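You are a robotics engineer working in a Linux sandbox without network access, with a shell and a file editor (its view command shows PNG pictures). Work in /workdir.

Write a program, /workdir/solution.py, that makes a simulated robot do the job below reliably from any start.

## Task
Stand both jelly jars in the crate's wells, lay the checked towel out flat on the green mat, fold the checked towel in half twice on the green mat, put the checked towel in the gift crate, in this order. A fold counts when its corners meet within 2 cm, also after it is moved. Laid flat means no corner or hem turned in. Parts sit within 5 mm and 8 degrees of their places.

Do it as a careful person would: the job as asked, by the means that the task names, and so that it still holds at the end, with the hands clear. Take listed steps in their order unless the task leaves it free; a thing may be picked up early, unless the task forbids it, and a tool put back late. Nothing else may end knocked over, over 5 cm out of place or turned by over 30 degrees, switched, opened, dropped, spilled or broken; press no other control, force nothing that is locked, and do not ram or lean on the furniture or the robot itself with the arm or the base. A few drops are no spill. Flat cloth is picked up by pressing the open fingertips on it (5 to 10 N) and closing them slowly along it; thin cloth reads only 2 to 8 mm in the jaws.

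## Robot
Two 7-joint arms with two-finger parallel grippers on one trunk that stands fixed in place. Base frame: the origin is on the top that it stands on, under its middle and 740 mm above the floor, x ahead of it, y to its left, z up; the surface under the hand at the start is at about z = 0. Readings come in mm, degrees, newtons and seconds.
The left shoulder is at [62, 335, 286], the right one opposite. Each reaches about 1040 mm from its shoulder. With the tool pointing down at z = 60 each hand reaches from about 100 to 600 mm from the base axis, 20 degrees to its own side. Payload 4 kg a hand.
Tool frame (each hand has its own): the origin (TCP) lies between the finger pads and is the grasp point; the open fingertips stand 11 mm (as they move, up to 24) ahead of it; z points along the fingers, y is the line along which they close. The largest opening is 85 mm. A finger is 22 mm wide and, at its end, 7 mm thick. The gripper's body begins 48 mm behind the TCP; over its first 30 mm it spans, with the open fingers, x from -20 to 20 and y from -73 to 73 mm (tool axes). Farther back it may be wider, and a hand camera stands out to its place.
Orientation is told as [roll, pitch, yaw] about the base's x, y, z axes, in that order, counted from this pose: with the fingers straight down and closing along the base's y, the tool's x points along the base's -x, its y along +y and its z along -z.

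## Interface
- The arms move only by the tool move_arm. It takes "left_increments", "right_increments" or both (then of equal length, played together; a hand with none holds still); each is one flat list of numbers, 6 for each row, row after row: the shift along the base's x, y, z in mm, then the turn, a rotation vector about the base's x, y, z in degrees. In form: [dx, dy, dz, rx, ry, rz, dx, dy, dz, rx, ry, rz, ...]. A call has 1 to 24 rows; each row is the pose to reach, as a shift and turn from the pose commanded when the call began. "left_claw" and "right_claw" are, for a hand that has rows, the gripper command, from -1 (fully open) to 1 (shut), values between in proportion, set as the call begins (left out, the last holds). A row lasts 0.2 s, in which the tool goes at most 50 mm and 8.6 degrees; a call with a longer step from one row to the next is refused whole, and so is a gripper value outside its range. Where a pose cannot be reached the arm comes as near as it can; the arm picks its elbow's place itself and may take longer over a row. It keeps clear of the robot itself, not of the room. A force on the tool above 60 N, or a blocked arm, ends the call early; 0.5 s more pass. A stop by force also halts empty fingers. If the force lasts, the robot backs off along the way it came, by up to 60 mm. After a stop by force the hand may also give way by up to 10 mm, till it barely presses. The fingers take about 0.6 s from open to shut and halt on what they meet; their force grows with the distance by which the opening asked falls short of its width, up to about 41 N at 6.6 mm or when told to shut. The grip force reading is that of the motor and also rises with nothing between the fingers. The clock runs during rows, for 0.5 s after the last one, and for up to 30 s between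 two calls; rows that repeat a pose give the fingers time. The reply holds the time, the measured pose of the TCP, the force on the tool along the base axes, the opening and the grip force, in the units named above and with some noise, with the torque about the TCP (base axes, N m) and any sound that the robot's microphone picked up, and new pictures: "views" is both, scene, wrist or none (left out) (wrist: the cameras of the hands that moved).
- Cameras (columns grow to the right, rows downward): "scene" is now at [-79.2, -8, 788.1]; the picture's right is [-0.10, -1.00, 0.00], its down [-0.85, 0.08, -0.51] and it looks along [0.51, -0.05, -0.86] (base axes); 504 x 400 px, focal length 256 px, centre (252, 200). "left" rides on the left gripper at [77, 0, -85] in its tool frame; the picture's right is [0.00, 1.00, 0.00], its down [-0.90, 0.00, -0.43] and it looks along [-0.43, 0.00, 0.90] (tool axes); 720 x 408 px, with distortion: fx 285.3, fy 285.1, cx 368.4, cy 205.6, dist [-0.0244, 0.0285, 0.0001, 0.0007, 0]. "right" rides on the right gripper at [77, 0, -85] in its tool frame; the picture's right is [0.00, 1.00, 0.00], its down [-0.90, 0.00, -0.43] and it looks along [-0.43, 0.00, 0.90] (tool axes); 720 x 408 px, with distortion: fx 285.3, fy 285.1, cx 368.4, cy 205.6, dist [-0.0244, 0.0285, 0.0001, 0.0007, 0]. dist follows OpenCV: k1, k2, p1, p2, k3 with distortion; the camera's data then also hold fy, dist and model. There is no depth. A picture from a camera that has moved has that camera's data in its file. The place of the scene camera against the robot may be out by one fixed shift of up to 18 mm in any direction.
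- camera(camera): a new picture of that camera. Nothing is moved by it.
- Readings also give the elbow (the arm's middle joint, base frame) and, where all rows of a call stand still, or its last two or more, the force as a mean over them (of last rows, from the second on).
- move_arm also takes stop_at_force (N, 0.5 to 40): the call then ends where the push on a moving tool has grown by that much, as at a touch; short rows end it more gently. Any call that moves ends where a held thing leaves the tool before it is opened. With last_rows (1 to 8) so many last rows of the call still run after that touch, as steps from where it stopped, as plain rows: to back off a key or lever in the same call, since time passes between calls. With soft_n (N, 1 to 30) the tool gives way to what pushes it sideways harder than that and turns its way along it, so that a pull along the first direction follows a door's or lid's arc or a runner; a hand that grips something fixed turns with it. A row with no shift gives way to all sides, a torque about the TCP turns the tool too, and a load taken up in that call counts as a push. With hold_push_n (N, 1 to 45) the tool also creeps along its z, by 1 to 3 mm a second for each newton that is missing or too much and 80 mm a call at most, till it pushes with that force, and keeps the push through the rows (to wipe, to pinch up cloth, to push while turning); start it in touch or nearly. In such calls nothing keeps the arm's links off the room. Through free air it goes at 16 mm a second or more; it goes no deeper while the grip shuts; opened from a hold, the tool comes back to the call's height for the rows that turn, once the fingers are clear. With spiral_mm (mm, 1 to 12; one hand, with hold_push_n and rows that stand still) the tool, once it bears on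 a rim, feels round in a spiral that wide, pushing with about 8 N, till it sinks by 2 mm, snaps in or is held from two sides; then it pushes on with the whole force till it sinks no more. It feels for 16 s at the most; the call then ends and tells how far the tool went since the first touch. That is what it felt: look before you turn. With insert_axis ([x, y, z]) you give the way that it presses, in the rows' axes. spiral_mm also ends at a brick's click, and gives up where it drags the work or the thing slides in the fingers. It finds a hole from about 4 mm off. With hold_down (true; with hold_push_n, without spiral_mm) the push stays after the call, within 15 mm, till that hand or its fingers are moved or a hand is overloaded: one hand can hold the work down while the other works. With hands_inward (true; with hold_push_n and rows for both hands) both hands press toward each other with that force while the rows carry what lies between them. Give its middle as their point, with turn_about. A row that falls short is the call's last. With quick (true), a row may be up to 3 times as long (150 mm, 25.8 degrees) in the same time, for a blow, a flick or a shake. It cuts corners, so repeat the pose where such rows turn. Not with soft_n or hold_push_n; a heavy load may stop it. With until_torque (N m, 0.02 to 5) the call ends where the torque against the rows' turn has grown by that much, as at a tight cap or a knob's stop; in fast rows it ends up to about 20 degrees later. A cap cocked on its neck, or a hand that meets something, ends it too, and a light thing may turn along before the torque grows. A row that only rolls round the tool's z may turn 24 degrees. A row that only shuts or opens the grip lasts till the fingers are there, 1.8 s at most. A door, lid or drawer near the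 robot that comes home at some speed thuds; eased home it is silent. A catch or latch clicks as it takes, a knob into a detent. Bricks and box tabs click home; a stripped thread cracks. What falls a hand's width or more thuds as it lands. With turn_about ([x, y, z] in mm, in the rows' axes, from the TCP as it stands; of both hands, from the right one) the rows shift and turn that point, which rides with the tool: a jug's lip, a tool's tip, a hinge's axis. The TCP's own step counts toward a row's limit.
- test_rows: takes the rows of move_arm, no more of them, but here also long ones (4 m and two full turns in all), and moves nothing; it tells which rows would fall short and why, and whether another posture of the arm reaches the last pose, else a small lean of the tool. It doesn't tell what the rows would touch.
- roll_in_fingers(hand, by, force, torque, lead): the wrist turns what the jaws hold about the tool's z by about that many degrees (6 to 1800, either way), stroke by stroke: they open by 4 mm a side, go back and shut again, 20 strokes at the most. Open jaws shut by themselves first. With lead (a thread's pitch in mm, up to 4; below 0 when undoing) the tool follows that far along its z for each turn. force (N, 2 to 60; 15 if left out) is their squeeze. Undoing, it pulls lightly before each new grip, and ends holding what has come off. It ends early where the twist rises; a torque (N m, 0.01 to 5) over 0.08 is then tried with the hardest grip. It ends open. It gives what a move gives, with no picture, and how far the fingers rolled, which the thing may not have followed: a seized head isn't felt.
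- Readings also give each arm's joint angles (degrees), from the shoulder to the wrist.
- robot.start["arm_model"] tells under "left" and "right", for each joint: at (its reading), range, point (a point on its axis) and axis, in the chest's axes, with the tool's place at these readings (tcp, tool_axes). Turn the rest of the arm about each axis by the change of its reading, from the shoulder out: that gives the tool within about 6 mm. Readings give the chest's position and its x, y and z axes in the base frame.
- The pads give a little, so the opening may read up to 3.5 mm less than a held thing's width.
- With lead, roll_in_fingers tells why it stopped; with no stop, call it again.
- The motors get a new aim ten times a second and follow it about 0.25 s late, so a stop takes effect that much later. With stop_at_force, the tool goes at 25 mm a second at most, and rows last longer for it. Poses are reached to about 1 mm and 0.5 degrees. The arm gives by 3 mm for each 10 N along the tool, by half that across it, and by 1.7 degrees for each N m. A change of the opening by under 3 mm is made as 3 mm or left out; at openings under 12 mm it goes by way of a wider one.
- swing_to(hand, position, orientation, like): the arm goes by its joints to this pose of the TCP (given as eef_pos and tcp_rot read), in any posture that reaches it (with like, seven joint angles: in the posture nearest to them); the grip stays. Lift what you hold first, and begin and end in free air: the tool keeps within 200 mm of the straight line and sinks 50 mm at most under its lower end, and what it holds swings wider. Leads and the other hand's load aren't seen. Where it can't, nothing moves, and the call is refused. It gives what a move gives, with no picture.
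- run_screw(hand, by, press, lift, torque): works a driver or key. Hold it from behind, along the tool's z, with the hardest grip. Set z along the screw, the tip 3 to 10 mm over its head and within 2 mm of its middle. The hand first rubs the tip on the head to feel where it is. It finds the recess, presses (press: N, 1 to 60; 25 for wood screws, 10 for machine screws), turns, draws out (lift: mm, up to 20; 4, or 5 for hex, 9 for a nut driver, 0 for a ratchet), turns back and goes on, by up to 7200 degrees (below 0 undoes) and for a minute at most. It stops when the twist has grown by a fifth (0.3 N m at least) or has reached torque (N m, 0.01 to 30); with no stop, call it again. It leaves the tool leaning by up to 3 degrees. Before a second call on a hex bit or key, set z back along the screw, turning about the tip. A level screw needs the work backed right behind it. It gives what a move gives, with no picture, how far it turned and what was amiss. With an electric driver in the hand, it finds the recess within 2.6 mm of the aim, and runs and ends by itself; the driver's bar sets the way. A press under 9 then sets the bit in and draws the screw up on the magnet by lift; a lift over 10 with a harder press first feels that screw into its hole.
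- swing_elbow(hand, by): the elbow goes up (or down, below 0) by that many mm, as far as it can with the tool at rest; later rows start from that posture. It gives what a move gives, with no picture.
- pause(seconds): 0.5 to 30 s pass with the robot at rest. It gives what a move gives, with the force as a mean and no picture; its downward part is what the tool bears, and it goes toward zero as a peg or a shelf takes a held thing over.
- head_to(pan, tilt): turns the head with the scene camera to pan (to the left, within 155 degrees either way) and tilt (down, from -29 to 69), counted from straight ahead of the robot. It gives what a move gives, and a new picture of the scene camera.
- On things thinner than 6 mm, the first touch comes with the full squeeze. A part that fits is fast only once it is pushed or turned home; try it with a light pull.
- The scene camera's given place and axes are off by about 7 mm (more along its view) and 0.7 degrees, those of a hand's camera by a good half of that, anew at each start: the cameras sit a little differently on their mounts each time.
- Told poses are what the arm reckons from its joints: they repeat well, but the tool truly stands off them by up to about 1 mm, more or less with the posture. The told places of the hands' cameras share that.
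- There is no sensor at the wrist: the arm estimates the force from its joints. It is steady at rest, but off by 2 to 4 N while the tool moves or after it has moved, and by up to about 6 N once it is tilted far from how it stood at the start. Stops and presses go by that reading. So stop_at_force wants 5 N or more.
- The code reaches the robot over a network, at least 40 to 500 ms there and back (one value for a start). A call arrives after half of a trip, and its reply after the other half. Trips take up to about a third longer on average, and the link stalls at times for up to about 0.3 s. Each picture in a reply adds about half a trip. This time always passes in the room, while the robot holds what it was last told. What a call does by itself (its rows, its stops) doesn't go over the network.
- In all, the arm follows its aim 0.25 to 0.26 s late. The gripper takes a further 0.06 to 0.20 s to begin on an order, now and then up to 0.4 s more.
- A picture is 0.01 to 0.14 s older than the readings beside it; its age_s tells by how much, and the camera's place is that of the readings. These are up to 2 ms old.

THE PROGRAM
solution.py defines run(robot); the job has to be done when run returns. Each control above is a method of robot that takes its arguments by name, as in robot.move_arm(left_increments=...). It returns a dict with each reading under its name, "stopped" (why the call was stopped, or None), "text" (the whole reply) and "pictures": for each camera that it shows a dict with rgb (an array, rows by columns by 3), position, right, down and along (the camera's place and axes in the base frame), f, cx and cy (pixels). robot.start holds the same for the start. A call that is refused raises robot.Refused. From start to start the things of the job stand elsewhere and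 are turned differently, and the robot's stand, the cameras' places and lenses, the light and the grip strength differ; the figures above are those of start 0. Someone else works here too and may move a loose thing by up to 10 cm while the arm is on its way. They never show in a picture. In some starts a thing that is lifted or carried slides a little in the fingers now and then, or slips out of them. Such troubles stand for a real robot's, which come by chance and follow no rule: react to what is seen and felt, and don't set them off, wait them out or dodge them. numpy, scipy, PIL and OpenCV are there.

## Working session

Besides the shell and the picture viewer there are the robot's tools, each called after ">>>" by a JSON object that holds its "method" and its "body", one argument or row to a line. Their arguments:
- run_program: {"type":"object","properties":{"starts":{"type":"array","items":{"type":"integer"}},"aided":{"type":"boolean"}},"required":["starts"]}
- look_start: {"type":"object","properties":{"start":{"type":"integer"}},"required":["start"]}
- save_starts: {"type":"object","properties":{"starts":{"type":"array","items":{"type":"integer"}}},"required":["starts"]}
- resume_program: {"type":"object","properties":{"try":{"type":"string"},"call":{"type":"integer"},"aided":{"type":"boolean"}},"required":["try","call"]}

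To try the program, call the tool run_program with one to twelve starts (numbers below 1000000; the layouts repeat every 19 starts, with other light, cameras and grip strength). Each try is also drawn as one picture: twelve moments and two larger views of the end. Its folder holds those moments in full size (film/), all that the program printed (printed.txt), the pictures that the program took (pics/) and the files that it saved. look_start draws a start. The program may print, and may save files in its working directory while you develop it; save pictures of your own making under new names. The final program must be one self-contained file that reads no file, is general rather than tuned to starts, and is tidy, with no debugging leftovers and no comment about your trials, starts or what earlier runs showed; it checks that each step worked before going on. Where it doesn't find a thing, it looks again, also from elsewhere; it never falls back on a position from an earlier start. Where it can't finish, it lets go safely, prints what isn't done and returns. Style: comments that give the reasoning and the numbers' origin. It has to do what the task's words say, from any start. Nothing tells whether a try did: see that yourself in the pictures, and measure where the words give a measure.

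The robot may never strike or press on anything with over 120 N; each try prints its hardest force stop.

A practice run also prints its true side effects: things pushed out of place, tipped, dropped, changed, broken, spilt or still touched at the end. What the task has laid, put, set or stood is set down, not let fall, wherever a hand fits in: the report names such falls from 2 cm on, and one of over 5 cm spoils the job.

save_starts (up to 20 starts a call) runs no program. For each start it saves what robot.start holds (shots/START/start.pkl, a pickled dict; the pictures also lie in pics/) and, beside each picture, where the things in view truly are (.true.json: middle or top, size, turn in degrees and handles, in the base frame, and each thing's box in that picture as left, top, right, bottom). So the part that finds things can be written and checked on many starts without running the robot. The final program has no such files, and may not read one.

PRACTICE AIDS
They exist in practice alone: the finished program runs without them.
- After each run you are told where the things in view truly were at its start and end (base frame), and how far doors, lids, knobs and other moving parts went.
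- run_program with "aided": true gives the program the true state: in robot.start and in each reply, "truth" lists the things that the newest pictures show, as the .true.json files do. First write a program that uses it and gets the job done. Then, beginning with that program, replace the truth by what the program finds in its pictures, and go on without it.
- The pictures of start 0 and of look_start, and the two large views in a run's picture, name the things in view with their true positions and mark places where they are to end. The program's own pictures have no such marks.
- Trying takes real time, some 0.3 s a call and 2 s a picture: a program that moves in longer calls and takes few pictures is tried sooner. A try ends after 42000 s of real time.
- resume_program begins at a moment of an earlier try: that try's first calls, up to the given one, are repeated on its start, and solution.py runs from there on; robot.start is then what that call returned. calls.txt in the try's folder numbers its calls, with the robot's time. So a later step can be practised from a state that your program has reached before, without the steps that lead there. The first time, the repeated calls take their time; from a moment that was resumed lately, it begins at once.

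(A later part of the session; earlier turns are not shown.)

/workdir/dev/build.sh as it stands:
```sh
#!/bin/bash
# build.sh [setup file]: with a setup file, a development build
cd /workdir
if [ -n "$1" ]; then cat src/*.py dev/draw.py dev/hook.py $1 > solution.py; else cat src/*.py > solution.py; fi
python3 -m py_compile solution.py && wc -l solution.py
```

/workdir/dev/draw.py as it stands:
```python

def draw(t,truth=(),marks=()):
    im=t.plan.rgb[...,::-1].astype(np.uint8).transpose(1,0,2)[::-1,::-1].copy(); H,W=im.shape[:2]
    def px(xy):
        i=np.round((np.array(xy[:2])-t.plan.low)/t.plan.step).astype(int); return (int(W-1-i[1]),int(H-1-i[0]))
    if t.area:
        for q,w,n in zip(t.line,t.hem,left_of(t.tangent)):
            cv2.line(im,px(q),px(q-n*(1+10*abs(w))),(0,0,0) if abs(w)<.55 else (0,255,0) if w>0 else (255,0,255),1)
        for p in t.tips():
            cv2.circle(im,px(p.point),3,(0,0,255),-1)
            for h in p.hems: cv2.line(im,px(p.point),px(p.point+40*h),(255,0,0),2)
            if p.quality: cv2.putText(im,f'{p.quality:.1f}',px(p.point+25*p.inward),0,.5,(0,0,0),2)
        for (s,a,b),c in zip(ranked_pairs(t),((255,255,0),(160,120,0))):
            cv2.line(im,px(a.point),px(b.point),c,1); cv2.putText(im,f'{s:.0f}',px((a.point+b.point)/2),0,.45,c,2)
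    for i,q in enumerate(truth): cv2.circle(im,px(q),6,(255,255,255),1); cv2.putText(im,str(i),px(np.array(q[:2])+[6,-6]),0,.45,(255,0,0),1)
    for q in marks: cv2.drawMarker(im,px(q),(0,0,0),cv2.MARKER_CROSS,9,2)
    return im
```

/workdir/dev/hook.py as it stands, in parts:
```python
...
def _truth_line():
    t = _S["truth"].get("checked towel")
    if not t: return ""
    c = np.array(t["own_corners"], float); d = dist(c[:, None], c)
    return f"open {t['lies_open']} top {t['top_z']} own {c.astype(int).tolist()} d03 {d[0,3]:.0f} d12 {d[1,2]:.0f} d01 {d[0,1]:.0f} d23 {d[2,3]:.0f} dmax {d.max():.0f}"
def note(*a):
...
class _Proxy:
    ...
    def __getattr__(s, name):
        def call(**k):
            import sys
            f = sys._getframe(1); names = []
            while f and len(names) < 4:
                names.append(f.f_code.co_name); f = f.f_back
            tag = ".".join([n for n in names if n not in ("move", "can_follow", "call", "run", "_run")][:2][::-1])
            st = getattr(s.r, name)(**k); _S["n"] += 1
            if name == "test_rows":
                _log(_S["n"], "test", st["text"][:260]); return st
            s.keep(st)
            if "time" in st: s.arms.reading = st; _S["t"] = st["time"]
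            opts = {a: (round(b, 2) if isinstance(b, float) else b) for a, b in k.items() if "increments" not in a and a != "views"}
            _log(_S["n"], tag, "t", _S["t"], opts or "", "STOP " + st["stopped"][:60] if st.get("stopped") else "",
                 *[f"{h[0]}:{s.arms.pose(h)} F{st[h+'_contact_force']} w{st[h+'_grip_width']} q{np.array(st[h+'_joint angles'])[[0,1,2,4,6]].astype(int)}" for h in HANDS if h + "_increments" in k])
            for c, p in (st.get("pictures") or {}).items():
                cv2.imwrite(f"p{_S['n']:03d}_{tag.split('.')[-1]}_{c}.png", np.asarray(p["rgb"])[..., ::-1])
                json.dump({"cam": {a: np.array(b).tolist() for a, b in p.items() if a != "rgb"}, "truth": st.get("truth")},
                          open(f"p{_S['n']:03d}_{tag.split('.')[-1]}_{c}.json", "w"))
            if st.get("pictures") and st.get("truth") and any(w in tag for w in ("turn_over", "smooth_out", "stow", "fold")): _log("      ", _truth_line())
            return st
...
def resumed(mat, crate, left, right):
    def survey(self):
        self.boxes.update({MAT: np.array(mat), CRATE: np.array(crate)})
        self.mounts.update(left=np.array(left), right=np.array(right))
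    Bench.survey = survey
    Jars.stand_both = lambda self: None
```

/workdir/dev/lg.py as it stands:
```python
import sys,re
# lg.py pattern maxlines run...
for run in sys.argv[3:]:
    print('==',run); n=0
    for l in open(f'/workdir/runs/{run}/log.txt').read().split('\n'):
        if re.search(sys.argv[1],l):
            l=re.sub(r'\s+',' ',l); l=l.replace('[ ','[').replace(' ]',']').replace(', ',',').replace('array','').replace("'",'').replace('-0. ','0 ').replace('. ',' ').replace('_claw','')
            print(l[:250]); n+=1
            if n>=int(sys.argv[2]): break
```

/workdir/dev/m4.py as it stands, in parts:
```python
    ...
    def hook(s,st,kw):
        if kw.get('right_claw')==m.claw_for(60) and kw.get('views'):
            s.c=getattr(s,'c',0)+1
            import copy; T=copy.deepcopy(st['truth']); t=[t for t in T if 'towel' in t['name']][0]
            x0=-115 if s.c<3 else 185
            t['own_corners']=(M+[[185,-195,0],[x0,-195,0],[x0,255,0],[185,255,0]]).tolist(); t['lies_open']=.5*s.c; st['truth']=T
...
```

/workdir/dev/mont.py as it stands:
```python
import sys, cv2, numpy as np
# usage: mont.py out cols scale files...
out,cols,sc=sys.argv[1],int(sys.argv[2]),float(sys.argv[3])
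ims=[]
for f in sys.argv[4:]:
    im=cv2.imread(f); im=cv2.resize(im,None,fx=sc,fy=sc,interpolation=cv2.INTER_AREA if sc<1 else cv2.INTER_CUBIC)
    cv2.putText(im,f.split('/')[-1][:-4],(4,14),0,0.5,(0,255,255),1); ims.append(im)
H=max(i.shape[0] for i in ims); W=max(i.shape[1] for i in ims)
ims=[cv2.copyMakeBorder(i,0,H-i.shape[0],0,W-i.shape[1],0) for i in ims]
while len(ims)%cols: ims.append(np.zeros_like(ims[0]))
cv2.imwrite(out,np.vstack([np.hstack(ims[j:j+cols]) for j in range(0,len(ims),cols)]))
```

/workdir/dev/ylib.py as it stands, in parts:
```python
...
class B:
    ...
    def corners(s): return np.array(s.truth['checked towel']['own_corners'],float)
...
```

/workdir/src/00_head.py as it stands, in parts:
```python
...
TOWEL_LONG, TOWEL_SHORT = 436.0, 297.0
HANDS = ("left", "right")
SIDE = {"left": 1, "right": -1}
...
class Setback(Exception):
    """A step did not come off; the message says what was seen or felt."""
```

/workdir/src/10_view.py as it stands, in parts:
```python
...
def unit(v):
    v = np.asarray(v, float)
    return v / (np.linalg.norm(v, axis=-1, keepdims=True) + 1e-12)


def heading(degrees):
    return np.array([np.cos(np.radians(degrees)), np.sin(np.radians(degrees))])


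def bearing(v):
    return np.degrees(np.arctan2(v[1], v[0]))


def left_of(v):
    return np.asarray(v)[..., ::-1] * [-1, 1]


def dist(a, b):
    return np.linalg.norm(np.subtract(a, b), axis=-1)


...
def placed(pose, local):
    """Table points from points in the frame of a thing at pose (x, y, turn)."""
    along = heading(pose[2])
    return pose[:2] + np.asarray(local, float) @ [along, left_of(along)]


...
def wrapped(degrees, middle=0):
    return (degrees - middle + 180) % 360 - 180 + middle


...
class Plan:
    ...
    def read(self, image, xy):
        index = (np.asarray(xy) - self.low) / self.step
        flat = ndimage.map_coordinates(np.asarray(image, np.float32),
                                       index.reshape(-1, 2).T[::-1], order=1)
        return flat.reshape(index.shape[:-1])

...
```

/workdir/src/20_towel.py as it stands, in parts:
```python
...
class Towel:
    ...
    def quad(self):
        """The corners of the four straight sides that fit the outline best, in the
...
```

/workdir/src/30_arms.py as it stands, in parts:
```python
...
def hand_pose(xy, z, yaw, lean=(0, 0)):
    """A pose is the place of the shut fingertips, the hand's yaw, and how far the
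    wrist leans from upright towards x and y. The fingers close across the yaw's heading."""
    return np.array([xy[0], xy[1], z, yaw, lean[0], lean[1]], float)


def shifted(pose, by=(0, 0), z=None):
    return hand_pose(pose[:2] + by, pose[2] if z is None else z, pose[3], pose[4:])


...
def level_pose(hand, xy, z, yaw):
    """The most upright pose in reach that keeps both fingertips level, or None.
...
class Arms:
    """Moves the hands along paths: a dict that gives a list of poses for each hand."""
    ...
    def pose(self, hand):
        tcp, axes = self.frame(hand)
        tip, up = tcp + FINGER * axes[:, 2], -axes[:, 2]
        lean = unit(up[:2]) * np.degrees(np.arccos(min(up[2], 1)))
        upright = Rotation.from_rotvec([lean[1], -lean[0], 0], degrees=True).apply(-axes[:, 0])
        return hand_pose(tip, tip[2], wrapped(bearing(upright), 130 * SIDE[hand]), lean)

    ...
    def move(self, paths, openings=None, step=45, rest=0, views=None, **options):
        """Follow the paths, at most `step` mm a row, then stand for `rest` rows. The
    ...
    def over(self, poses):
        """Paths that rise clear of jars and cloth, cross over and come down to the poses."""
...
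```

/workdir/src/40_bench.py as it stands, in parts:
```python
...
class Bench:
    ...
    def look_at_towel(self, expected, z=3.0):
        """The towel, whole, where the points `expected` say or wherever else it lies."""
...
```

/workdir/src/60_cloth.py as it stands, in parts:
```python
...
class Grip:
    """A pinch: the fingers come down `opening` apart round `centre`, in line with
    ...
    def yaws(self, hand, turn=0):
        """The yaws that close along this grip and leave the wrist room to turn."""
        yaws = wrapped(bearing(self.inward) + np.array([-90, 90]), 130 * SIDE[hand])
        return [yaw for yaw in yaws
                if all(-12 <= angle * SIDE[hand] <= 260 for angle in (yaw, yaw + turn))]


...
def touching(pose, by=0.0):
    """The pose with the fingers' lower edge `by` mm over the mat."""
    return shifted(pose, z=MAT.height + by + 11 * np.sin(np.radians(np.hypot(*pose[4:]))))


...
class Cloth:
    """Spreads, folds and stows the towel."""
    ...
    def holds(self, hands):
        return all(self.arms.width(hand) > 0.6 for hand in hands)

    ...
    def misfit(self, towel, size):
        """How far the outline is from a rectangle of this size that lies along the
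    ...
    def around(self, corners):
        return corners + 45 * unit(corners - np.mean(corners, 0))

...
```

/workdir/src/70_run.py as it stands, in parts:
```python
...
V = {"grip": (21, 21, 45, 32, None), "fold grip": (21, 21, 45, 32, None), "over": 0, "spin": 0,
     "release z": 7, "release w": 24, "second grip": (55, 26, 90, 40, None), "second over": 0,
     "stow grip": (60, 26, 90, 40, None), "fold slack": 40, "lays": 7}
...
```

```bash
cd /workdir; python3 dev/lg.py . 90 010_start5 | grep -v "test every"
```

```text
== 010_start5
2 look_at_towel.look t 255.8 {right: -1.0,left: -1.0} l:[420.3 200.4 259.9 90.2 0.1 -0.1] F[0.2,-0.4,-0.5] w85.2 q[53 13 43 -9 81] r:[461.8 -214.5 298.9 0.2 26.3 0.5] F[-2.8,-0.5,3.3] w85.2 q[162 -50 106 30 135]
TOWEL 2 area 0.97 open 0.98 top 15.0 own [[174,-423,5],[456,-417,3],[461,10,13],[183,3,3]] d03 426 d12 427 d01 282 d23 278 dmax 520
NOTE quad [[165.0,-424.0],[460.0,-418.0],[467.0,14.0],[176.0,14.0]] sides [294.6 432.1 291.4 437.6] lacking [6.8 4 5.4 7.5] area 0.975
4 turn_over.pinch t 260.4 {left: 0.15,right: 0.15} l:[187 1.8 70.2 44 0 0.1] F[-0.8,0.7,-0.9] w35.5 q[81 25 16 -12 80] r:[178 -411.1 70.5 -45.3 17.7 -17.9] F[-0.4,0.5,2.2] w35.5 q[90 -46 110 38 123]
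 open 0.98 top 15.0 own [[174,-423,5],[456,-417,3],[461,10,13],[183,3,3]] d03 426 d12 427 d01 282 d23 278 dmax 520
5 turn_over.pinch t 261.7 {left: 0.15,right: 0.15} l:[187.3 2 6.7 44.5 0 0.1] F[-0.5,0.6,-0.2] w35.5 q[76 34 11 -17 84] r:[177.3 -411.3 11.1 -44.7 17.5 -17.4] F[-1.4,-1.0,3.3] w35.5 q[97 -53 122 51 115]
6 turn_over.pinch t 263.5 {hold_push_n: 7} l:[198.6 -9.4 1.9 44.5 0.2 -0.1] F[-4.5,4.5,6.1] w36.8 q[75 36 10 -16 84] r:[188.9 -397.2 7.8 -44.7 17.5 -17.3] F[-1.8,-0.8,6.8] w36.0 q[101 -54 123 51 111]
 open 0.96 top 20.0 own [[187,-410,14],[456,-417,3],[461,10,13],[190,-5,3]] d03 405 d12 427 d01 269 d23 272 dmax 501
7 turn_over.pinch t 265.5 {hold_push_n: 7,left: 1.0,right: 1.0} l:[201.1 -12.6 4.6 44.5 -0.2 0.6] F[1.3,-2.6,7.3] w1.5 q[75 35 10 -16 84] r:[190.5 -396.8 8.7 -44.9 17.2 -17.5] F[0.3,0.9,10.7] w1.5 q[101 -54 122 51 111]
 open 0.96 top 22.0 own [[191,-398,10],[456,-417,3],[461,10,13],[200,-13,4]] d03 385 d12 427 d01 266 d23 262 dmax 489
8 turn_over.pinch t 266.6 l:[199.7 -10.6 25.2 44.5 0 0.3] F[-0.3,0.0,-1.0] w1.5 q[76 32 12 -15 82] r:[188.8 -397 26.7 -45 17.3 -17.5] F[-1.1,0.8,2.0] w1.5 q[98 -52 118 47 113]
9 fold_lengthwise.turn_over t 270.8 l:[442.6 -10.1 13.5 134.3 -0.2 0.2] F[-0.8,0.5,0.9] w2.0 q[62 49 35 -36 33] r:[435.1 -393.5 14.4 -135 -0.1 -0.3] F[-1.7,-0.5,-0.6] w1.5 q[146 -38 151 35 23]
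 open 0.51 top 24.0 own [[434,-394,15],[456,-417,3],[465,9,14],[444,-12,14]] d03 382 d12 426 d01 34 d23 30 dmax 426
10 fold_lengthwise.turn_over t 272.4 {hold_push_n: 4} l:[442.5 -10.5 10.3 134.2 -0.1 0.1] F[-0.5,0.2,1.0] w2.0 q[62 49 35 -36 33] r:[434.9 -393.6 12.8 -135 -0.2 -0.2] F[-0.8,-0.4,5.5] w1.5 q[146 -38 151 36 23]
 open 0.51 top 21.0 own [[434,-395,14],[456,-417,3],[465,9,14],[444,-12,10]] d03 383 d12 426 d01 33 d23 30 dmax 426
11 fold_lengthwise.turn_over t 274.1 {hold_push_n: 4,left: -0.32,right: -0.32} l:[463.1 9.1 9.4 134.1 -0.2 0.2] F[-1.3,0.2,-0.2] w56.5 q[58 50 34 -35 36] r:[454.8 -413.3 9.7 -134.9 -0.2 -0.2] F[-2.5,1.1,0.5] w56.5 q[144 -41 150 36 26]
 open 0.51 top 21.0 own [[444,-401,6],[456,-417,3],[468,9,8],[453,-3,16]] d03 398 d12 426 d01 20 d23 21 dmax 426
12 fold_lengthwise.turn_over t 275.5 l:[462.7 8.9 70.1 134.1 -0.1 0.1] F[-1.3,-1.0,-1.0] w56.5 q[60 44 37 -31 32] r:[454.7 -413.7 70.6 -135 -0.4 -0.1] F[-0.8,-1.3,1.4] w56.5 q[139 -34 144 29 31]
 open 0.51 top 21.0 own [[444,-401,6],[456,-417,3],[468,9,8],[453,-3,16]] d03 398 d12 426 d01 20 d23 21 dmax 426
14 look_at_towel.look t 278.8 {right: -1.0,left: -1.0} l:[419.7 200.4 259.4 90.2 -0.1 -0.3] F[-0.3,0.1,-1.1] w85.2 q[49 12 36 -7 79] r:[262.3 -202.2 211.3 -180 -19.8 -0.3] F[0.3,-1.1,-1.8] w85.2 q[144 39 140 -29 11]
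TOWEL 14 area 0.50 open 0.51 top 21.0 own [[444,-401,6],[456,-417,3],[468,9,8],[453,-3,16]] d03 398 d12 426 d01 20 d23 21 dmax 426
NOTE quad [[308.0,-427.0],[459.0,-416.0],[469.0,12.0],[323.0,21.0]] sides [151.1 427.4 146.8 448.2] lacking [5.1 2.1 0.8 3.1] area 0.993
15 fold_across t 280.3 l:[419.7 200.3 260.2 90.2 -0.1 0.2] F[-0.3,-0.2,-1.3] w85.2 q[49 12 36 -8 79]
17 turn_over.pinch t 283.5 {right: 0.06} r:[404.3 -393.7 70.1 -181.5 0.1 0.1] F[-1.4,-0.2,1.7] w40.5 q[135 -30 138 33 -22]
 open 0.51 top 21.0 own [[444,-401,6],[456,-417,3],[468,9,8],[453,-3,16]] d03 398 d12 426 d01 20 d23 21 dmax 426
18 turn_over.pinch t 284.8 {right: 0.06} r:[404.2 -393.4 7 -181.5 0 0.1] F[-1.5,-0.1,0.5] w40.5 q[143 -38 148 44 -31]
19 turn_over.pinch t 286.6 {hold_push_n: 7} r:[406.4 -375.2 3.8 -181.5 -0.2 0.5] F[-1.1,-4.0,4.5] w40.8 q[147 -38 150 45 -35]
 open 0.49 top 21.0 own [[440,-394,17],[456,-403,3],[468,9,8],[453,-3,16]] d03 391 d12 412 d01 23 d23 21 dmax 412
20 turn_over.pinch t 289.5 {hold_push_n: 7,right: 1.0} r:[407.1 -374 5.9 -181.2 -0.5 0.3] F[-1.9,0.1,7.6] w2.5 q[147 -38 149 45 -35]
 open 0.49 top 22.0 own [[433,-391,13],[454,-397,3],[468,9,7],[453,-3,16]] d03 389 d12 406 d01 24 d23 21 dmax 406
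21 turn_over.pinch t 290.6 r:[404.8 -373.3 25.4 -181.3 -0.3 0.2] F[-0.4,-0.5,-0.6] w2.5 q[144 -36 145 42 -33]
22 fold_across.turn_over t 294.6 r:[418.2 -39.1 36.9 -181.4 0.2 -0.4] F[-1.2,0.9,0.3] w2.5 q[175 -77 91 77 -100]
 open 0.33 top 52.0 own [[445,-57,44],[446,-257,8],[468,9,9],[453,-6,16]] d03 59 d12 267 d01 203 d23 22 dmax 267
PRINT Not done: the right hand fell short
23 let_go t 295.5 r:[418.4 -39.7 37 -181.3 0.2 -0.3] F[-2.0,0.7,0.8] w2.5 q[175 -77 91 77 -99]
24 let_go t 297.1 {right: -0.06} r:[418.4 -39.7 37 -181.3 0.2 -0.3] F[-1.9,0.8,0.8] w45.2 q[175 -77 91 77 -99]
25 let_go t 298.5 l:[420.8 200.4 260.2 89.7 0.3 0.2] F[-0.1,0.1,-1.5] w85.2 q[48 13 36 -8 80] r:[418.5 -39.4 141.1 -181.3 0.1 -0.3] F[-1.0,-0.4,0.1] w45.2 q[174 -67 83 67 -95]
```

```bash
cd /workdir; R=runs/010_start5; python3 dev/mont.py view/a.png 3 0.9 $R/p009_turn_over_left.png $R/p011_turn_over_left.png $R/p012_turn_over_left.png $R/p009_turn_over_right.png $R/p011_turn_over_right.png $R/p012_turn_over_right.png $R/p014_look_right.png $R/p020_pinch_right.png $R/p022_turn_over_right.png
```

```text
(no output)
```

View /workdir/view/a.png

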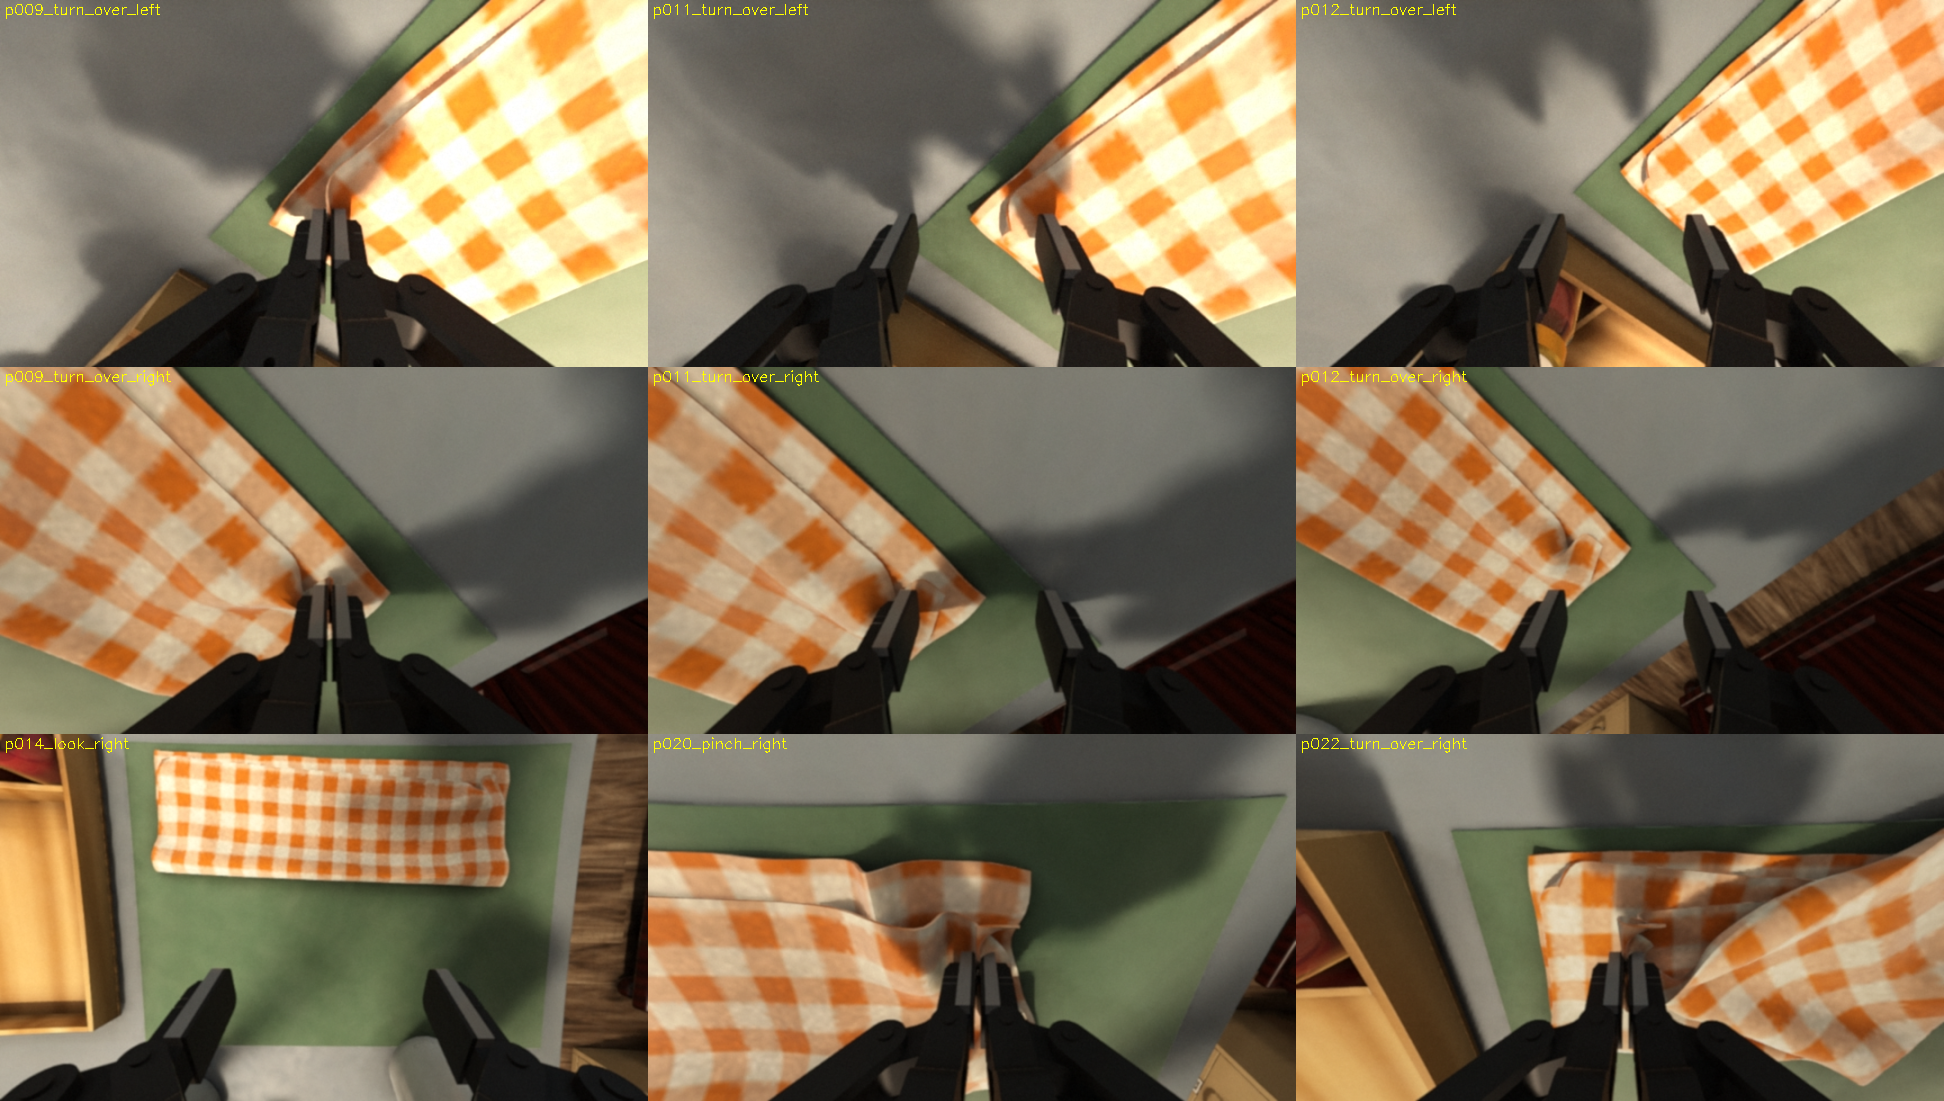

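```bash
cd /workdir; cat > dev/x8.py <<'E'
NOMINAL = {"left": [45, 40, 60, 95, -35, 80, 100], "right": [-45, 40, -70, 95, 35, 80, 100]}
def tidy(self, hand):
    r = self.reading
    self.reading = self.robot.swing_to(hand=hand, position=list(r[hand + "_eef_pos"]), orientation=list(r[hand + "_tcp_rot"]), like=NOMINAL[hand])
    note("tidy", self.reading[hand + "_joint angles"], self.reading[hand + "_elbow"], self.reading["time"])
Arms.tidy = tidy

def pinch2(self, grips, poses, press=7):
    arms = self.arms
    arms.move(arms.over({hand: shifted(pose, z=70) for hand, pose in poses.items()}), {hand: grip.opening for hand, grip in grips.items()})
    arms.move({hand: [touching(poses[hand], V.get("start z", 5))] for hand in grips}, step=35)
    arms.move(dict.fromkeys(grips, []), rest=3, hold_push_n=press, views=DEV_VIEWS)
    g = next(iter(grips.values()))
    count = int(np.ceil((g.opening - 14) / V.get("close step", 12)))
    for part in list(np.linspace(0, 1 - 14 / g.opening, count + 1)[1:]) + [1]:
        arms.move({hand: [shifted(arms.pose(hand), grip.centre + part * grip.slide * grip.inward - arms.pose(hand)[:2])] for hand, grip in grips.items()},
                  {hand: grip.opening * (1 - part) for hand, grip in grips.items()}, rest=1, hold_push_n=press, views=DEV_VIEWS if part == 1 else None)
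    note("truth", _truth_line())
    arms.move({hand: [shifted(arms.pose(hand), z=28)] for hand in grips}, step=15)
    if not self.holds(grips): raise Setback("the fingers shut on nothing")

def middle_fold(self, grips, yaws, drop, way, ends, press=7):
    arms = self.arms
    poses = {hand: level_pose(hand, grip.centre, 0, yaws[hand]) for hand, grip in grips.items()}
    pinch2(self, grips, poses, press)
    run = 1.25 * drop
    def at(hand, back, z): return hand_pose(ends[hand] - back * way, z, yaws[hand])
    arms.move({hand: [shifted(poses[hand], z=drop + 15), at(hand, run, drop + 15)] for hand in grips}, step=30, views="both")
    note("truth", _truth_line())
    arms.move({hand: [at(hand, 0.65 * run, drop - 45), at(hand, 22, 30), at(hand, 0, V.get("end z", 12))] for hand in grips}, step=25, views="both")
    note("truth", _truth_line())
    arms.move({hand: [shifted(arms.pose(hand), 8 * way)] for hand in grips}, dict.fromkeys(grips, 36), rest=1, views=DEV_VIEWS)
    note("truth", _truth_line())
    arms.move({hand: [shifted(arms.pose(hand), z=70)] for hand in grips}, step=30)

def fold1(self, towel):
    self.arms.tidy("right")
    nr, fr, fl, nl = towel.quad()
    l, r = (nl + fl) / 2, (nr + fr) / 2
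    across = unit(l - r); way = -left_of(across)
    grips = {"left": Grip(l - V["inset"] * across, way, V["open1"], 0), "right": Grip(r + V["inset"] * across, way, V["open1"], 0)}
    half = dist(l, r) / 2 - V["inset"]
    mat = self.bench.mat
    ends = {hand: placed(mat, (150, 8 + SIDE[hand] * half)) for hand in HANDS}
    middle_fold(self, grips, {hand: bearing(way) + 90 * SIDE[hand] for hand in HANDS}, TOWEL_SHORT / 2 - V["open1"] / 2, heading(mat[2]), ends)
    towel = self.bench.look_at_towel(placed(mat, [(x, y) for x in (-20, 195) for y in (-245, 260)]), 5.0)
    note("towel", towel); self.misfit(towel, (TOWEL_SHORT / 2, TOWEL_LONG))
    return towel

def fold2(self, towel):
    nr, fr, fl, nl = corners = towel.quad()
    along = unit(nl + fl - nr - fr); out = -left_of(along)
    grip = Grip(corners.mean(0) + V["off2"] * out, along, V["open2"], 0)
    mat = self.bench.mat
    sign = V["way2"]
    middle_fold(self, {"right": grip}, {"right": wrapped(bearing(out) + V["yaw2"], -130)}, TOWEL_LONG / 2 - V["open2"] / 2, sign * along, {"right": grip.centre + sign * 130 * along}, V["press2"])
    towel = self.bench.look_at_towel(self.around(np.array([corners.mean(0) + x * out + sign * y * along for x in (-75, 75) for y in (-80, 150)])), 8.0)
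    note("towel", towel); self.misfit(towel, (TOWEL_SHORT / 2, TOWEL_LONG / 2))
    return towel
Cloth.fold_lengthwise, Cloth.fold_across = fold1, fold2

def common():
    global DEV_VIEWS, DEV_SCENE
    DEV_VIEWS, DEV_SCENE = "wrist", "both"
    resumed([285, -219.8, .1], [306, 185, .1], [2.3, 2.8, 5.6, .3, .2, .4], [-.3, -.5, 4.7, -.1, -.5, .5])
    spread = Cloth.spread
    Cloth.spread = lambda self, expected: spread(self, placed(self.bench.mat, [(x, y) for x in (-140, 200) for y in (-250, 260)]))
E
cat > dev/s7.py <<'E'
def setup(k):
    common()
    V.update({"inset": 25, "open1": 36, "open2": 60, "off2": -10, "way2": 1, "yaw2": 180, "press2": 8})
    Cloth.stow = lambda self, towel: None
E
cat dev/x8.py dev/s7.py > dev/s_tmp.py; dev/build.sh dev/s_tmp.py
```

```text
1493 solution.py
```

>>> {"method": "resume_program", "body": {
  "try": "006_start5",
  "call": 103,
  "aided": true
}}

```text
start 5: the program ran to its end; ended at 282 s after 13 calls; force stops 0; side effects: none; picture: runs/011_start5/film.png
truly, at the start (base frame, mm): cactus jelly jar middle [276.0, 435.0, 41.0], turned -103.0 degrees; cactus jelly jar middle [405.0, 373.0, 41.0], turned 177.0 degrees; checked towel middle [578.0, -328.0, 23.0], its own corners [[662.0, -442.0, 20.0], [566.0, -426.0, 1.0], [465.0, -234.0, 9.0], [634.0, -407.0, 37.0]], 21% lying open; green mat top [285.0, -220.0, 2.0], turned 90.0 degrees; gift crate top [269.0, 185.0, 5.0], turned 90.0 degrees; gift crate middle [303.0, 185.0, 20.0], turned 90.0 degrees
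truly, at the end (base frame, mm): cactus jelly jar middle [445.0, 251.0, 46.0], turned -126.0 degrees; cactus jelly jar middle [446.0, 116.0, 46.0], turned 170.0 degrees; checked towel middle [315.0, -207.0, 5.0], its own corners [[187.0, -426.0, 7.0], [439.0, -422.0, 3.0], [449.0, 7.0, 15.0], [186.0, 0.0, 3.0]], 91% lying open; green mat top [285.0, -220.0, 2.0], turned 90.0 degrees; gift crate top [272.0, 185.0, 5.0], turned 90.0 degrees; gift crate middle [306.0, 185.0, 20.0], turned 90.0 degrees
0.97 | Not done: stopped in row 2 (left hand): the held thing left the tool; the commanded pose is now the measured o | sim 282s wall 130s
```

```bash
cd /workdir; python3 dev/lg.py . 90 011_start5 | grep -v "test every"
```

```text
== 011_start5
2 look_at_towel.look t 255.8 {right: -1.0,left: -1.0} l:[420.3 200.4 259.9 90.2 0.1 -0.1] F[0.2,-0.4,-0.5] w85.2 q[53 13 43 -9 81] r:[461.8 -214.5 298.9 0.2 26.3 0.5] F[-2.8,-0.5,3.3] w85.2 q[162 -50 106 30 135]
TOWEL 2 area 0.97 open 0.98 top 15.0 own [[174,-423,5],[456,-417,3],[461,10,13],[183,3,3]] d03 426 d12 427 d01 282 d23 278 dmax 520
NOTE quad [[165.0,-424.0],[460.0,-418.0],[467.0,14.0],[176.0,14.0]] sides [294.6 432.1 291.4 437.6] lacking [6.8 4 5.4 7.5] area 0.975
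3 fold1.tidy t 265.9 {hand: right,position: [472.0,-214.3,319.5],orientation: [-0.4,26.3,0.1],like: [-45,40,-70,95,35,80,100]} 
NOTE tidy [-11.0,46.6,-58.3,57.6,22.5,114.1,141.3] [355.1,-395.9,579.0] 265.9
4 middle_fold.pinch2 t 270.7 {left: 0.15,right: 0.15} l:[320.7 -11.2 69.6 88.8 0 -0.1] F[-1.1,0.4,0.8] w35.5 q[72 34 29 -23 61] r:[313.2 -395 69.8 -90.8 -0.2 -10.1] F[-1.3,-0.4,-1.0] w35.5 q[-55 25 -37 10 99]
5 middle_fold.pinch2 t 271.7 l:[321.2 -10.6 6.5 88.8 0 -0.1] F[-1.4,0.6,0.8] w35.5 q[68 41 23 -28 64] r:[312.9 -396.1 9 -91.3 -0.2 -10.] F[-0.2,0.7,2.1] w35.5 q[-46 34 -26 19 93]
6 middle_fold.pinch2 t 273.1 {hold_push_n: 7} l:[321.5 -10.6 3.3 88.9 0 -0.] F[-2.4,0.1,8.3] w36.0 q[68 41 23 -28 64] r:[312.9 -396 5.2 -91.3 -0.1 -9.9] F[-0.3,-0.6,3.3] w35.5 q[-44 35 -25 19 93]
 open 0.98 top 15.0 own [[174,-423,5],[456,-417,3],[461,10,13],[183,3,3]] d03 426 d12 427 d01 282 d23 278 dmax 520
7 middle_fold.pinch2 t 274.9 {hold_push_n: 7,left: np.float64(0.41),right: np.float64(0.41)} l:[321.9 -11.5 4.7 89 -0.1 0.1] F[-1.0,1.4,8.5] w23.5 q[68 41 23 -28 64] r:[311.7 -395.1 5.8 -91.4 0.2 -9.8] F[-3.7,-0.8,5.3] w25.2 q[-44 35 -24 19 93]
8 middle_fold.pinch2 t 275.9 {hold_push_n: 7,left: np.float64(0.67),right: np.float64(0.67)} l:[321.5 -11.9 5 89.1 -0.3 0.3] F[-0.1,-0.9,6.4] w13.5 q[68 41 23 -28 64] r:[313.8 -395.6 6.2 -91.3 -0.1 -9.7] F[-1.9,-0.1,6.4] w13.2 q[-44 35 -25 19 93]
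9 middle_fold.pinch2 t 277.4 {hold_push_n: 7,left: 1.0,right: 1.0} l:[319.6 -11.2 4.6 89.3 -0.4 0.4] F[-1.1,0.1,5.4] w0.0 q[68 41 23 -28 64] r:[313.1 -395.9 6 -91.4 0.3 -10.1] F[-2.5,0.8,6.8] w2.5 q[-45 35 -25 19 93]
 open 0.91 top 17.0 own [[183,-423,7],[442,-420,3],[445,13,11],[194,4,3]] d03 427 d12 433 d01 259 d23 251 dmax 509
NOTE truth open 0.91 top 17.0 own [[183,-423,7],[442,-420,3],[445,13,11],[194,4,3]] d03 427 d12 433 d01 259 d23 251 dmax 509
10 middle_fold.pinch2 t 278.6 STOP stopped in row 2 (left hand): the held thing left the tool; l:[319 -9.7 24.1 89.3 -0.4 0.3] F[-0.5,0.4,-1.4] w0.0 q[69 38 24 -26 62] r:[313.3 -396.3 26.2 -91.3 0.1 -10.1] F[0.7,0.3,-0.6] w2.5 q[-48 32 -29 17 94]
PRINT Not done: stopped in row 2 (left hand): the held thing left the tool; the commanded pose is now the measured one
11 let_go t 279.4 r:[313.3 -396.2 26.2 -91.3 0.1 -10.1] F[1.0,0.0,-0.8] w2.5 q[-48 32 -29 17 94]
12 let_go t 281.0 {right: -0.06} r:[313.3 -396.3 26.1 -91.4 0.1 -10.1] F[0.9,-0.1,-0.7] w44.8 q[-48 32 -29 17 94]
13 let_go t 282.4 l:[318.9 -9.4 139.7 89.2 -0.4 0.3] F[0.6,-0.1,-1.8] w0.0 q[75 26 32 -17 55] r:[313.4 -396.4 140.2 -91.4 0.1 -10.] F[-1.2,-0.6,0.1] w44.8 q[-65 15 -46 2 106]
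```

```bash
cd /workdir; R=runs/011_start5; python3 dev/mont.py view/a.png 2 0.9 $R/p006_pinch2_left.png $R/p009_pinch2_left.png $R/p006_pinch2_right.png $R/p009_pinch2_right.png; python3 dev/lg.py "pinch t" 14 005_start0 005_start1 | cut -c1-200 | head -5; grep -n "def pinch" -A22 dev/ylib.py | head -60
```

```text
== 005_start0
== 005_start1
83:def pinch(b,Q,w,tag,z=3,push=7):
84-    b.move({h:[at(q,70)] for h,q in Q.items()},w={h:w for h in Q},views='wrist',tag=tag+'over')
85-    b.move({h:[at(q,z+6+11*np.sin(np.radians(np.hypot(*q[4:]))))] for h,q in Q.items()},tag=tag+'down',step=35)
86-    b.stay(Q,5,hold_push_n=push,tag=tag+'press')
87-    b.stay(Q,3,w={h:0 for h in Q},hold_push_n=push,views='wrist',tag=tag+'shut')
```

View /workdir/view/a.png

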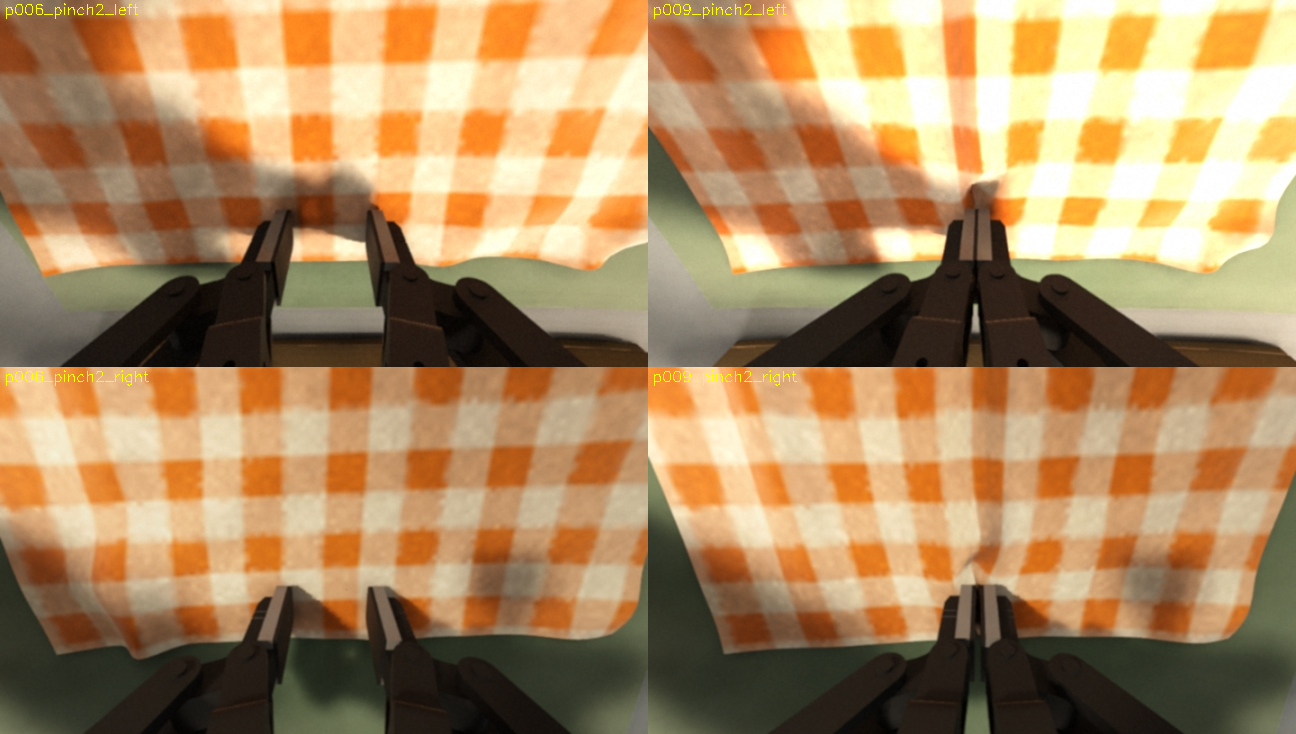

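```bash
cd /workdir; python3 - <<'E'
p='dev/x8.py'; s=open(p).read()
s=s.replace("for part in list(np.linspace(0, 1 - 14 / g.opening, count + 1)[1:]) + [1]:","for part in list(np.linspace(0, 1 - 14 / g.opening, count + 1)[1:]) * bool(g.slide) + [1]:")
s=s.replace("rest=1, hold_push_n=press, views=DEV_VIEWS if part == 1","rest=1 + 2 * (part == 1), hold_push_n=press, views=DEV_VIEWS if part == 1")
s=s.replace('''    note("truth", _truth_line())
    arms.move({hand: [shifted(arms.pose(hand), z=28)]''','''    arms.move({hand: [shifted(arms.pose(hand), z=28)]''')
s=s.replace('''    note("truth", _truth_line())
''','')
open(p,'w').write(s)
p='dev/hook.py'; s=open(p).read()
s=s.replace("round(b, 2) if isinstance(b, float)","round(float(b), 2) if isinstance(b, float)")
open(p,'w').write(s)
E
sed -i 's/"open1": 36/"open1": 56/; s/"open2": 60/"open2": 70/' dev/s7.py; cat dev/x8.py dev/s7.py > dev/s_tmp.py; dev/build.sh dev/s_tmp.py
```

```text
1489 solution.py
```

>>> {"method": "resume_program", "body": {
  "try": "006_start5",
  "call": 103,
  "aided": true
}}

```text
start 5: the program ran to its end; ended at 313 s after 26 calls; force stops 0; side effects: none; picture: runs/012_start5/film.png
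truly, at the start (base frame, mm): cactus jelly jar middle [276.0, 435.0, 41.0], turned -103.0 degrees; cactus jelly jar middle [405.0, 373.0, 41.0], turned 177.0 degrees; checked towel middle [578.0, -328.0, 23.0], its own corners [[662.0, -442.0, 20.0], [566.0, -426.0, 1.0], [465.0, -234.0, 9.0], [634.0, -407.0, 37.0]], 21% lying open; green mat top [285.0, -220.0, 2.0], turned 90.0 degrees; gift crate top [269.0, 185.0, 5.0], turned 90.0 degrees; gift crate middle [303.0, 185.0, 20.0], turned 90.0 degrees
truly, at the end (base frame, mm): cactus jelly jar middle [445.0, 251.0, 46.0], turned -126.0 degrees; cactus jelly jar middle [446.0, 116.0, 46.0], turned 170.0 degrees; checked towel middle [367.0, -195.0, 14.0], its own corners [[274.0, -266.0, 3.0], [403.0, -331.0, 11.0], [383.0, -151.0, 3.0], [304.0, -244.0, 9.0]], 27% lying open; green mat top [285.0, -220.0, 2.0], turned 90.0 degrees; gift crate top [272.0, 185.0, 5.0], turned 90.0 degrees; gift crate middle [306.0, 185.0, 20.0], turned 90.0 degrees
0.97 | 0.48 | 0.26 | sim 313s wall 384s
```

```bash
cd /workdir; python3 dev/lg.py . 90 012_start5 | grep -v "test every" | tail -n +9
```

```text
6 middle_fold.pinch2 t 273.0 {hold_push_n: 7} l:[320.6 -11.3 -0.1 88.8 0.1 -0.] F[-2.0,0.8,6.9] w56.8 q[68 42 23 -28 65] r:[312.6 -394.7 4 -90.9 -0.1 -9.7] F[-1.7,-0.4,0.5] w56.5 q[-44 35 -24 20 92]
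 open 0.98 top 15.0 own [[174,-423,5],[456,-417,3],[461,10,13],[183,3,3]] d03 426 d12 427 d01 282 d23 278 dmax 520
7 middle_fold.pinch2 t 275.2 {hold_push_n: 7,left: 1.0,right: 1.0} l:[321.6 -12.6 4.8 89 -0.1 0.5] F[-3.1,0.4,11.3] w2.8 q[68 41 23 -28 65] r:[314 -396.3 6.1 -91 -0.5 -9.7] F[-3.1,0.3,8.8] w2.5 q[-45 35 -25 19 93]
 open 0.89 top 21.0 own [[189,-424,7],[435,-424,3],[444,10,12],[203,3,3]] d03 427 d12 434 d01 246 d23 241 dmax 503
8 middle_fold.pinch2 t 276.4 l:[321.3 -10.5 22.3 89 -0.1 0.4] F[0.3,1.2,-1.8] w2.8 q[68 39 24 -26 63] r:[312.6 -395.6 25.3 -91 -0.4 -9.9] F[-0.8,-0.1,-1.0] w2.5 q[-48 32 -29 17 94]
9 fold1.middle_fold t 278.4 l:[283.7 -19.7 135.7 88.8 -0.3 -0.3] F[0.5,1.3,-1.1] w2.5 q[80 26 31 -16 50] r:[285.5 -404.6 135.4 -91.5 0.3 0.3] F[1.0,0.1,0.2] w2.5 q[-59 7 -45 8 96]
 open 0.15 top 152.0 own [[279,-434,24],[283,-423,6],[314,0,16],[290,-8,12]] d03 426 d12 424 d01 21 d23 26 dmax 435
10 fold1.middle_fold t 281.4 l:[434.3 -19.2 11.6 88.8 0.1 -0.] F[-2.0,0.8,1.3] w2.8 q[58 47 25 -26 69] r:[434.8 -403.4 12.1 -90.8 -0.2 -0.1] F[-3.9,-0.1,0.9] w2.5 q[-30 39 -26 33 68]
 open 0.48 top 28.0 own [[312,-430,13],[312,-427,10],[311,6,3],[311,-7,9]] d03 423 d12 433 d01 4 d23 14 dmax 436
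11 fold1.middle_fold t 282.6 {left: 0.15,right: 0.15} l:[443 -19 11.3 88.8 0.1 -0.1] F[-0.8,0.3,0.3] w35.5 q[57 48 25 -26 70] r:[443 -403.4 11.2 -90.8 -0.2 -0.1] F[-3.2,-1.3,0.4] w36.5 q[-29 39 -26 33 68]
 open 0.5 top 18.0 own [[316,-431,13],[318,-428,9],[311,6,3],[312,-7,9]] d03 424 d12 434 d01 5 d23 14 dmax 437
12 fold1.middle_fold t 283.9 l:[442.2 -19.3 70.6 88.8 0.1 -0.] F[-1.1,-0.1,-0.8] w35.5 q[58 42 26 -22 67] r:[443.4 -403.9 70.9 -90.9 -0.3 0.] F[-1.3,-0.4,-0.1] w36.5 q[-34 33 -33 27 73]
14 look_at_towel.look t 288.5 {right: -1.0,left: -1.0} l:[420 199.9 259.4 89.8 0.2 -0.] F[-0.2,-0.7,-1.8] w84.8 q[49 13 37 -8 80] r:[519.6 -212.2 208.6 0 26.2 0.1] F[-3.5,1.2,2.1] w85.2 q[-8 57 -55 29 144]
TOWEL 14 area 0.48 open 0.5 top 18.0 own [[316,-431,13],[318,-428,9],[311,6,3],[312,-7,9]] d03 424 d12 434 d01 5 d23 14 dmax 437
NOTE quad [[302.0,-433.0],[447.0,-429.0],[448.0,3.0],[300.0,8.0]] sides [145.4 431.8 148 441.2] lacking [9.1 9.6 0.1 12.1] area 0.966
15 middle_fold.pinch2 t 294.4 {right: -0.65} r:[381.8 -212.5 148.2 -159.4 3.1 -0.] F[-1.0,0.2,1.0] w70.5 q[3 18 -20 6 -5]
16 middle_fold.pinch2 t 296.0 {right: -0.65} r:[363.6 -212.2 70.2 -180 0.3 -0.1] F[-1.6,1.1,0.7] w70.5 q[10 24 -12 9 -30]
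17 middle_fold.pinch2 t 297.0 r:[364.1 -213.2 7 -179.9 -0.2 -0.2] F[-2.2,-0.7,1.7] w70.5 q[14 33 -7 13 -34]
18 middle_fold.pinch2 t 298.4 {hold_push_n: 8} r:[364.5 -213.2 1.8 -179.9 -0.2 -0.1] F[-2.0,-2.5,1.7] w70.5 q[15 34 -7 13 -34]
 open 0.5 top 18.0 own [[316,-431,13],[318,-428,9],[311,6,3],[312,-7,9]] d03 424 d12 434 d01 5 d23 14 dmax 437
19 middle_fold.pinch2 t 301.1 {hold_push_n: 8,right: 1.0} r:[365 -213.1 4.7 -179.7 -0.5 -0.1] F[-1.6,-3.0,8.3] w2.0 q[15 33 -7 13 -34]
 open 0.47 top 30.0 own [[310,-410,7],[319,-426,11],[313,5,3],[304,-29,6]] d03 381 d12 431 d01 19 d23 35 dmax 431
20 middle_fold.pinch2 t 302.2 r:[363.4 -213.1 24.8 -179.8 -0.4 -0.2] F[-3.3,0.1,-1.4] w2.0 q[14 30 -9 12 -33]
21 fold2.middle_fold t 304.8 r:[364.5 -311.5 198.3 -179.7 0 0.1] F[-3.0,-0.8,-0.2] w2.0 q[-4 6 -8 1 -4]
 open 0.17 top 214.0 own [[295,-320,3],[392,-335,11],[382,-153,3],[307,-273,12]] d03 49 d12 182 d01 98 d23 142 dmax 188
22 fold2.middle_fold t 308.4 r:[364.1 -82.8 12.2 -180.2 0.1 0.4] F[-2.6,-0.1,1.8] w2.0 q[33 36 -7 10 -49]
 open 0.26 top 48.0 own [[274,-266,3],[403,-331,11],[383,-151,3],[304,-244,9]] d03 38 d12 181 d01 145 d23 122 dmax 181
23 fold2.middle_fold t 309.5 {right: 0.15} r:[363.9 -74.7 12.3 -180.2 0.1 0.4] F[-1.5,-0.1,0.9] w36.0 q[34 37 -7 10 -49]
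 open 0.27 top 48.0 own [[274,-266,3],[403,-331,11],[383,-151,3],[304,-244,9]] d03 38 d12 181 d01 145 d23 122 dmax 181
24 fold2.middle_fold t 310.6 r:[364.1 -75.2 69.7 -180.2 0 0.3] F[-1.5,-1.0,0.7] w36.0 q[33 30 -9 8 -48]
26 look_at_towel.look t 312.9 {right: -1.0,left: -1.0} l:[420.2 201.2 260.3 90.3 -0.2 -0.] F[-0.8,-0.2,-1.2] w84.8 q[49 12 37 -8 79] r:[294 -176.9 218.5 -179.9 -11.6 -0.2] F[-1.1,0.8,-2.1] w85.2 q[28 -6 -12 7 -44]
TOWEL 26 area 0.26 open 0.27 top 48.0 own [[274,-266,3],[403,-331,11],[383,-151,3],[304,-244,9]] d03 38 d12 181 d01 145 d23 122 dmax 181
NOTE quad [[269.0,-250.0],[500.0,-383.0],[395.0,-67.0],[305.0,-58.0]] sides [266.1 333 90.8 195.1] lacking [2.2 98.5 3.7 2.2] area 1.051
```

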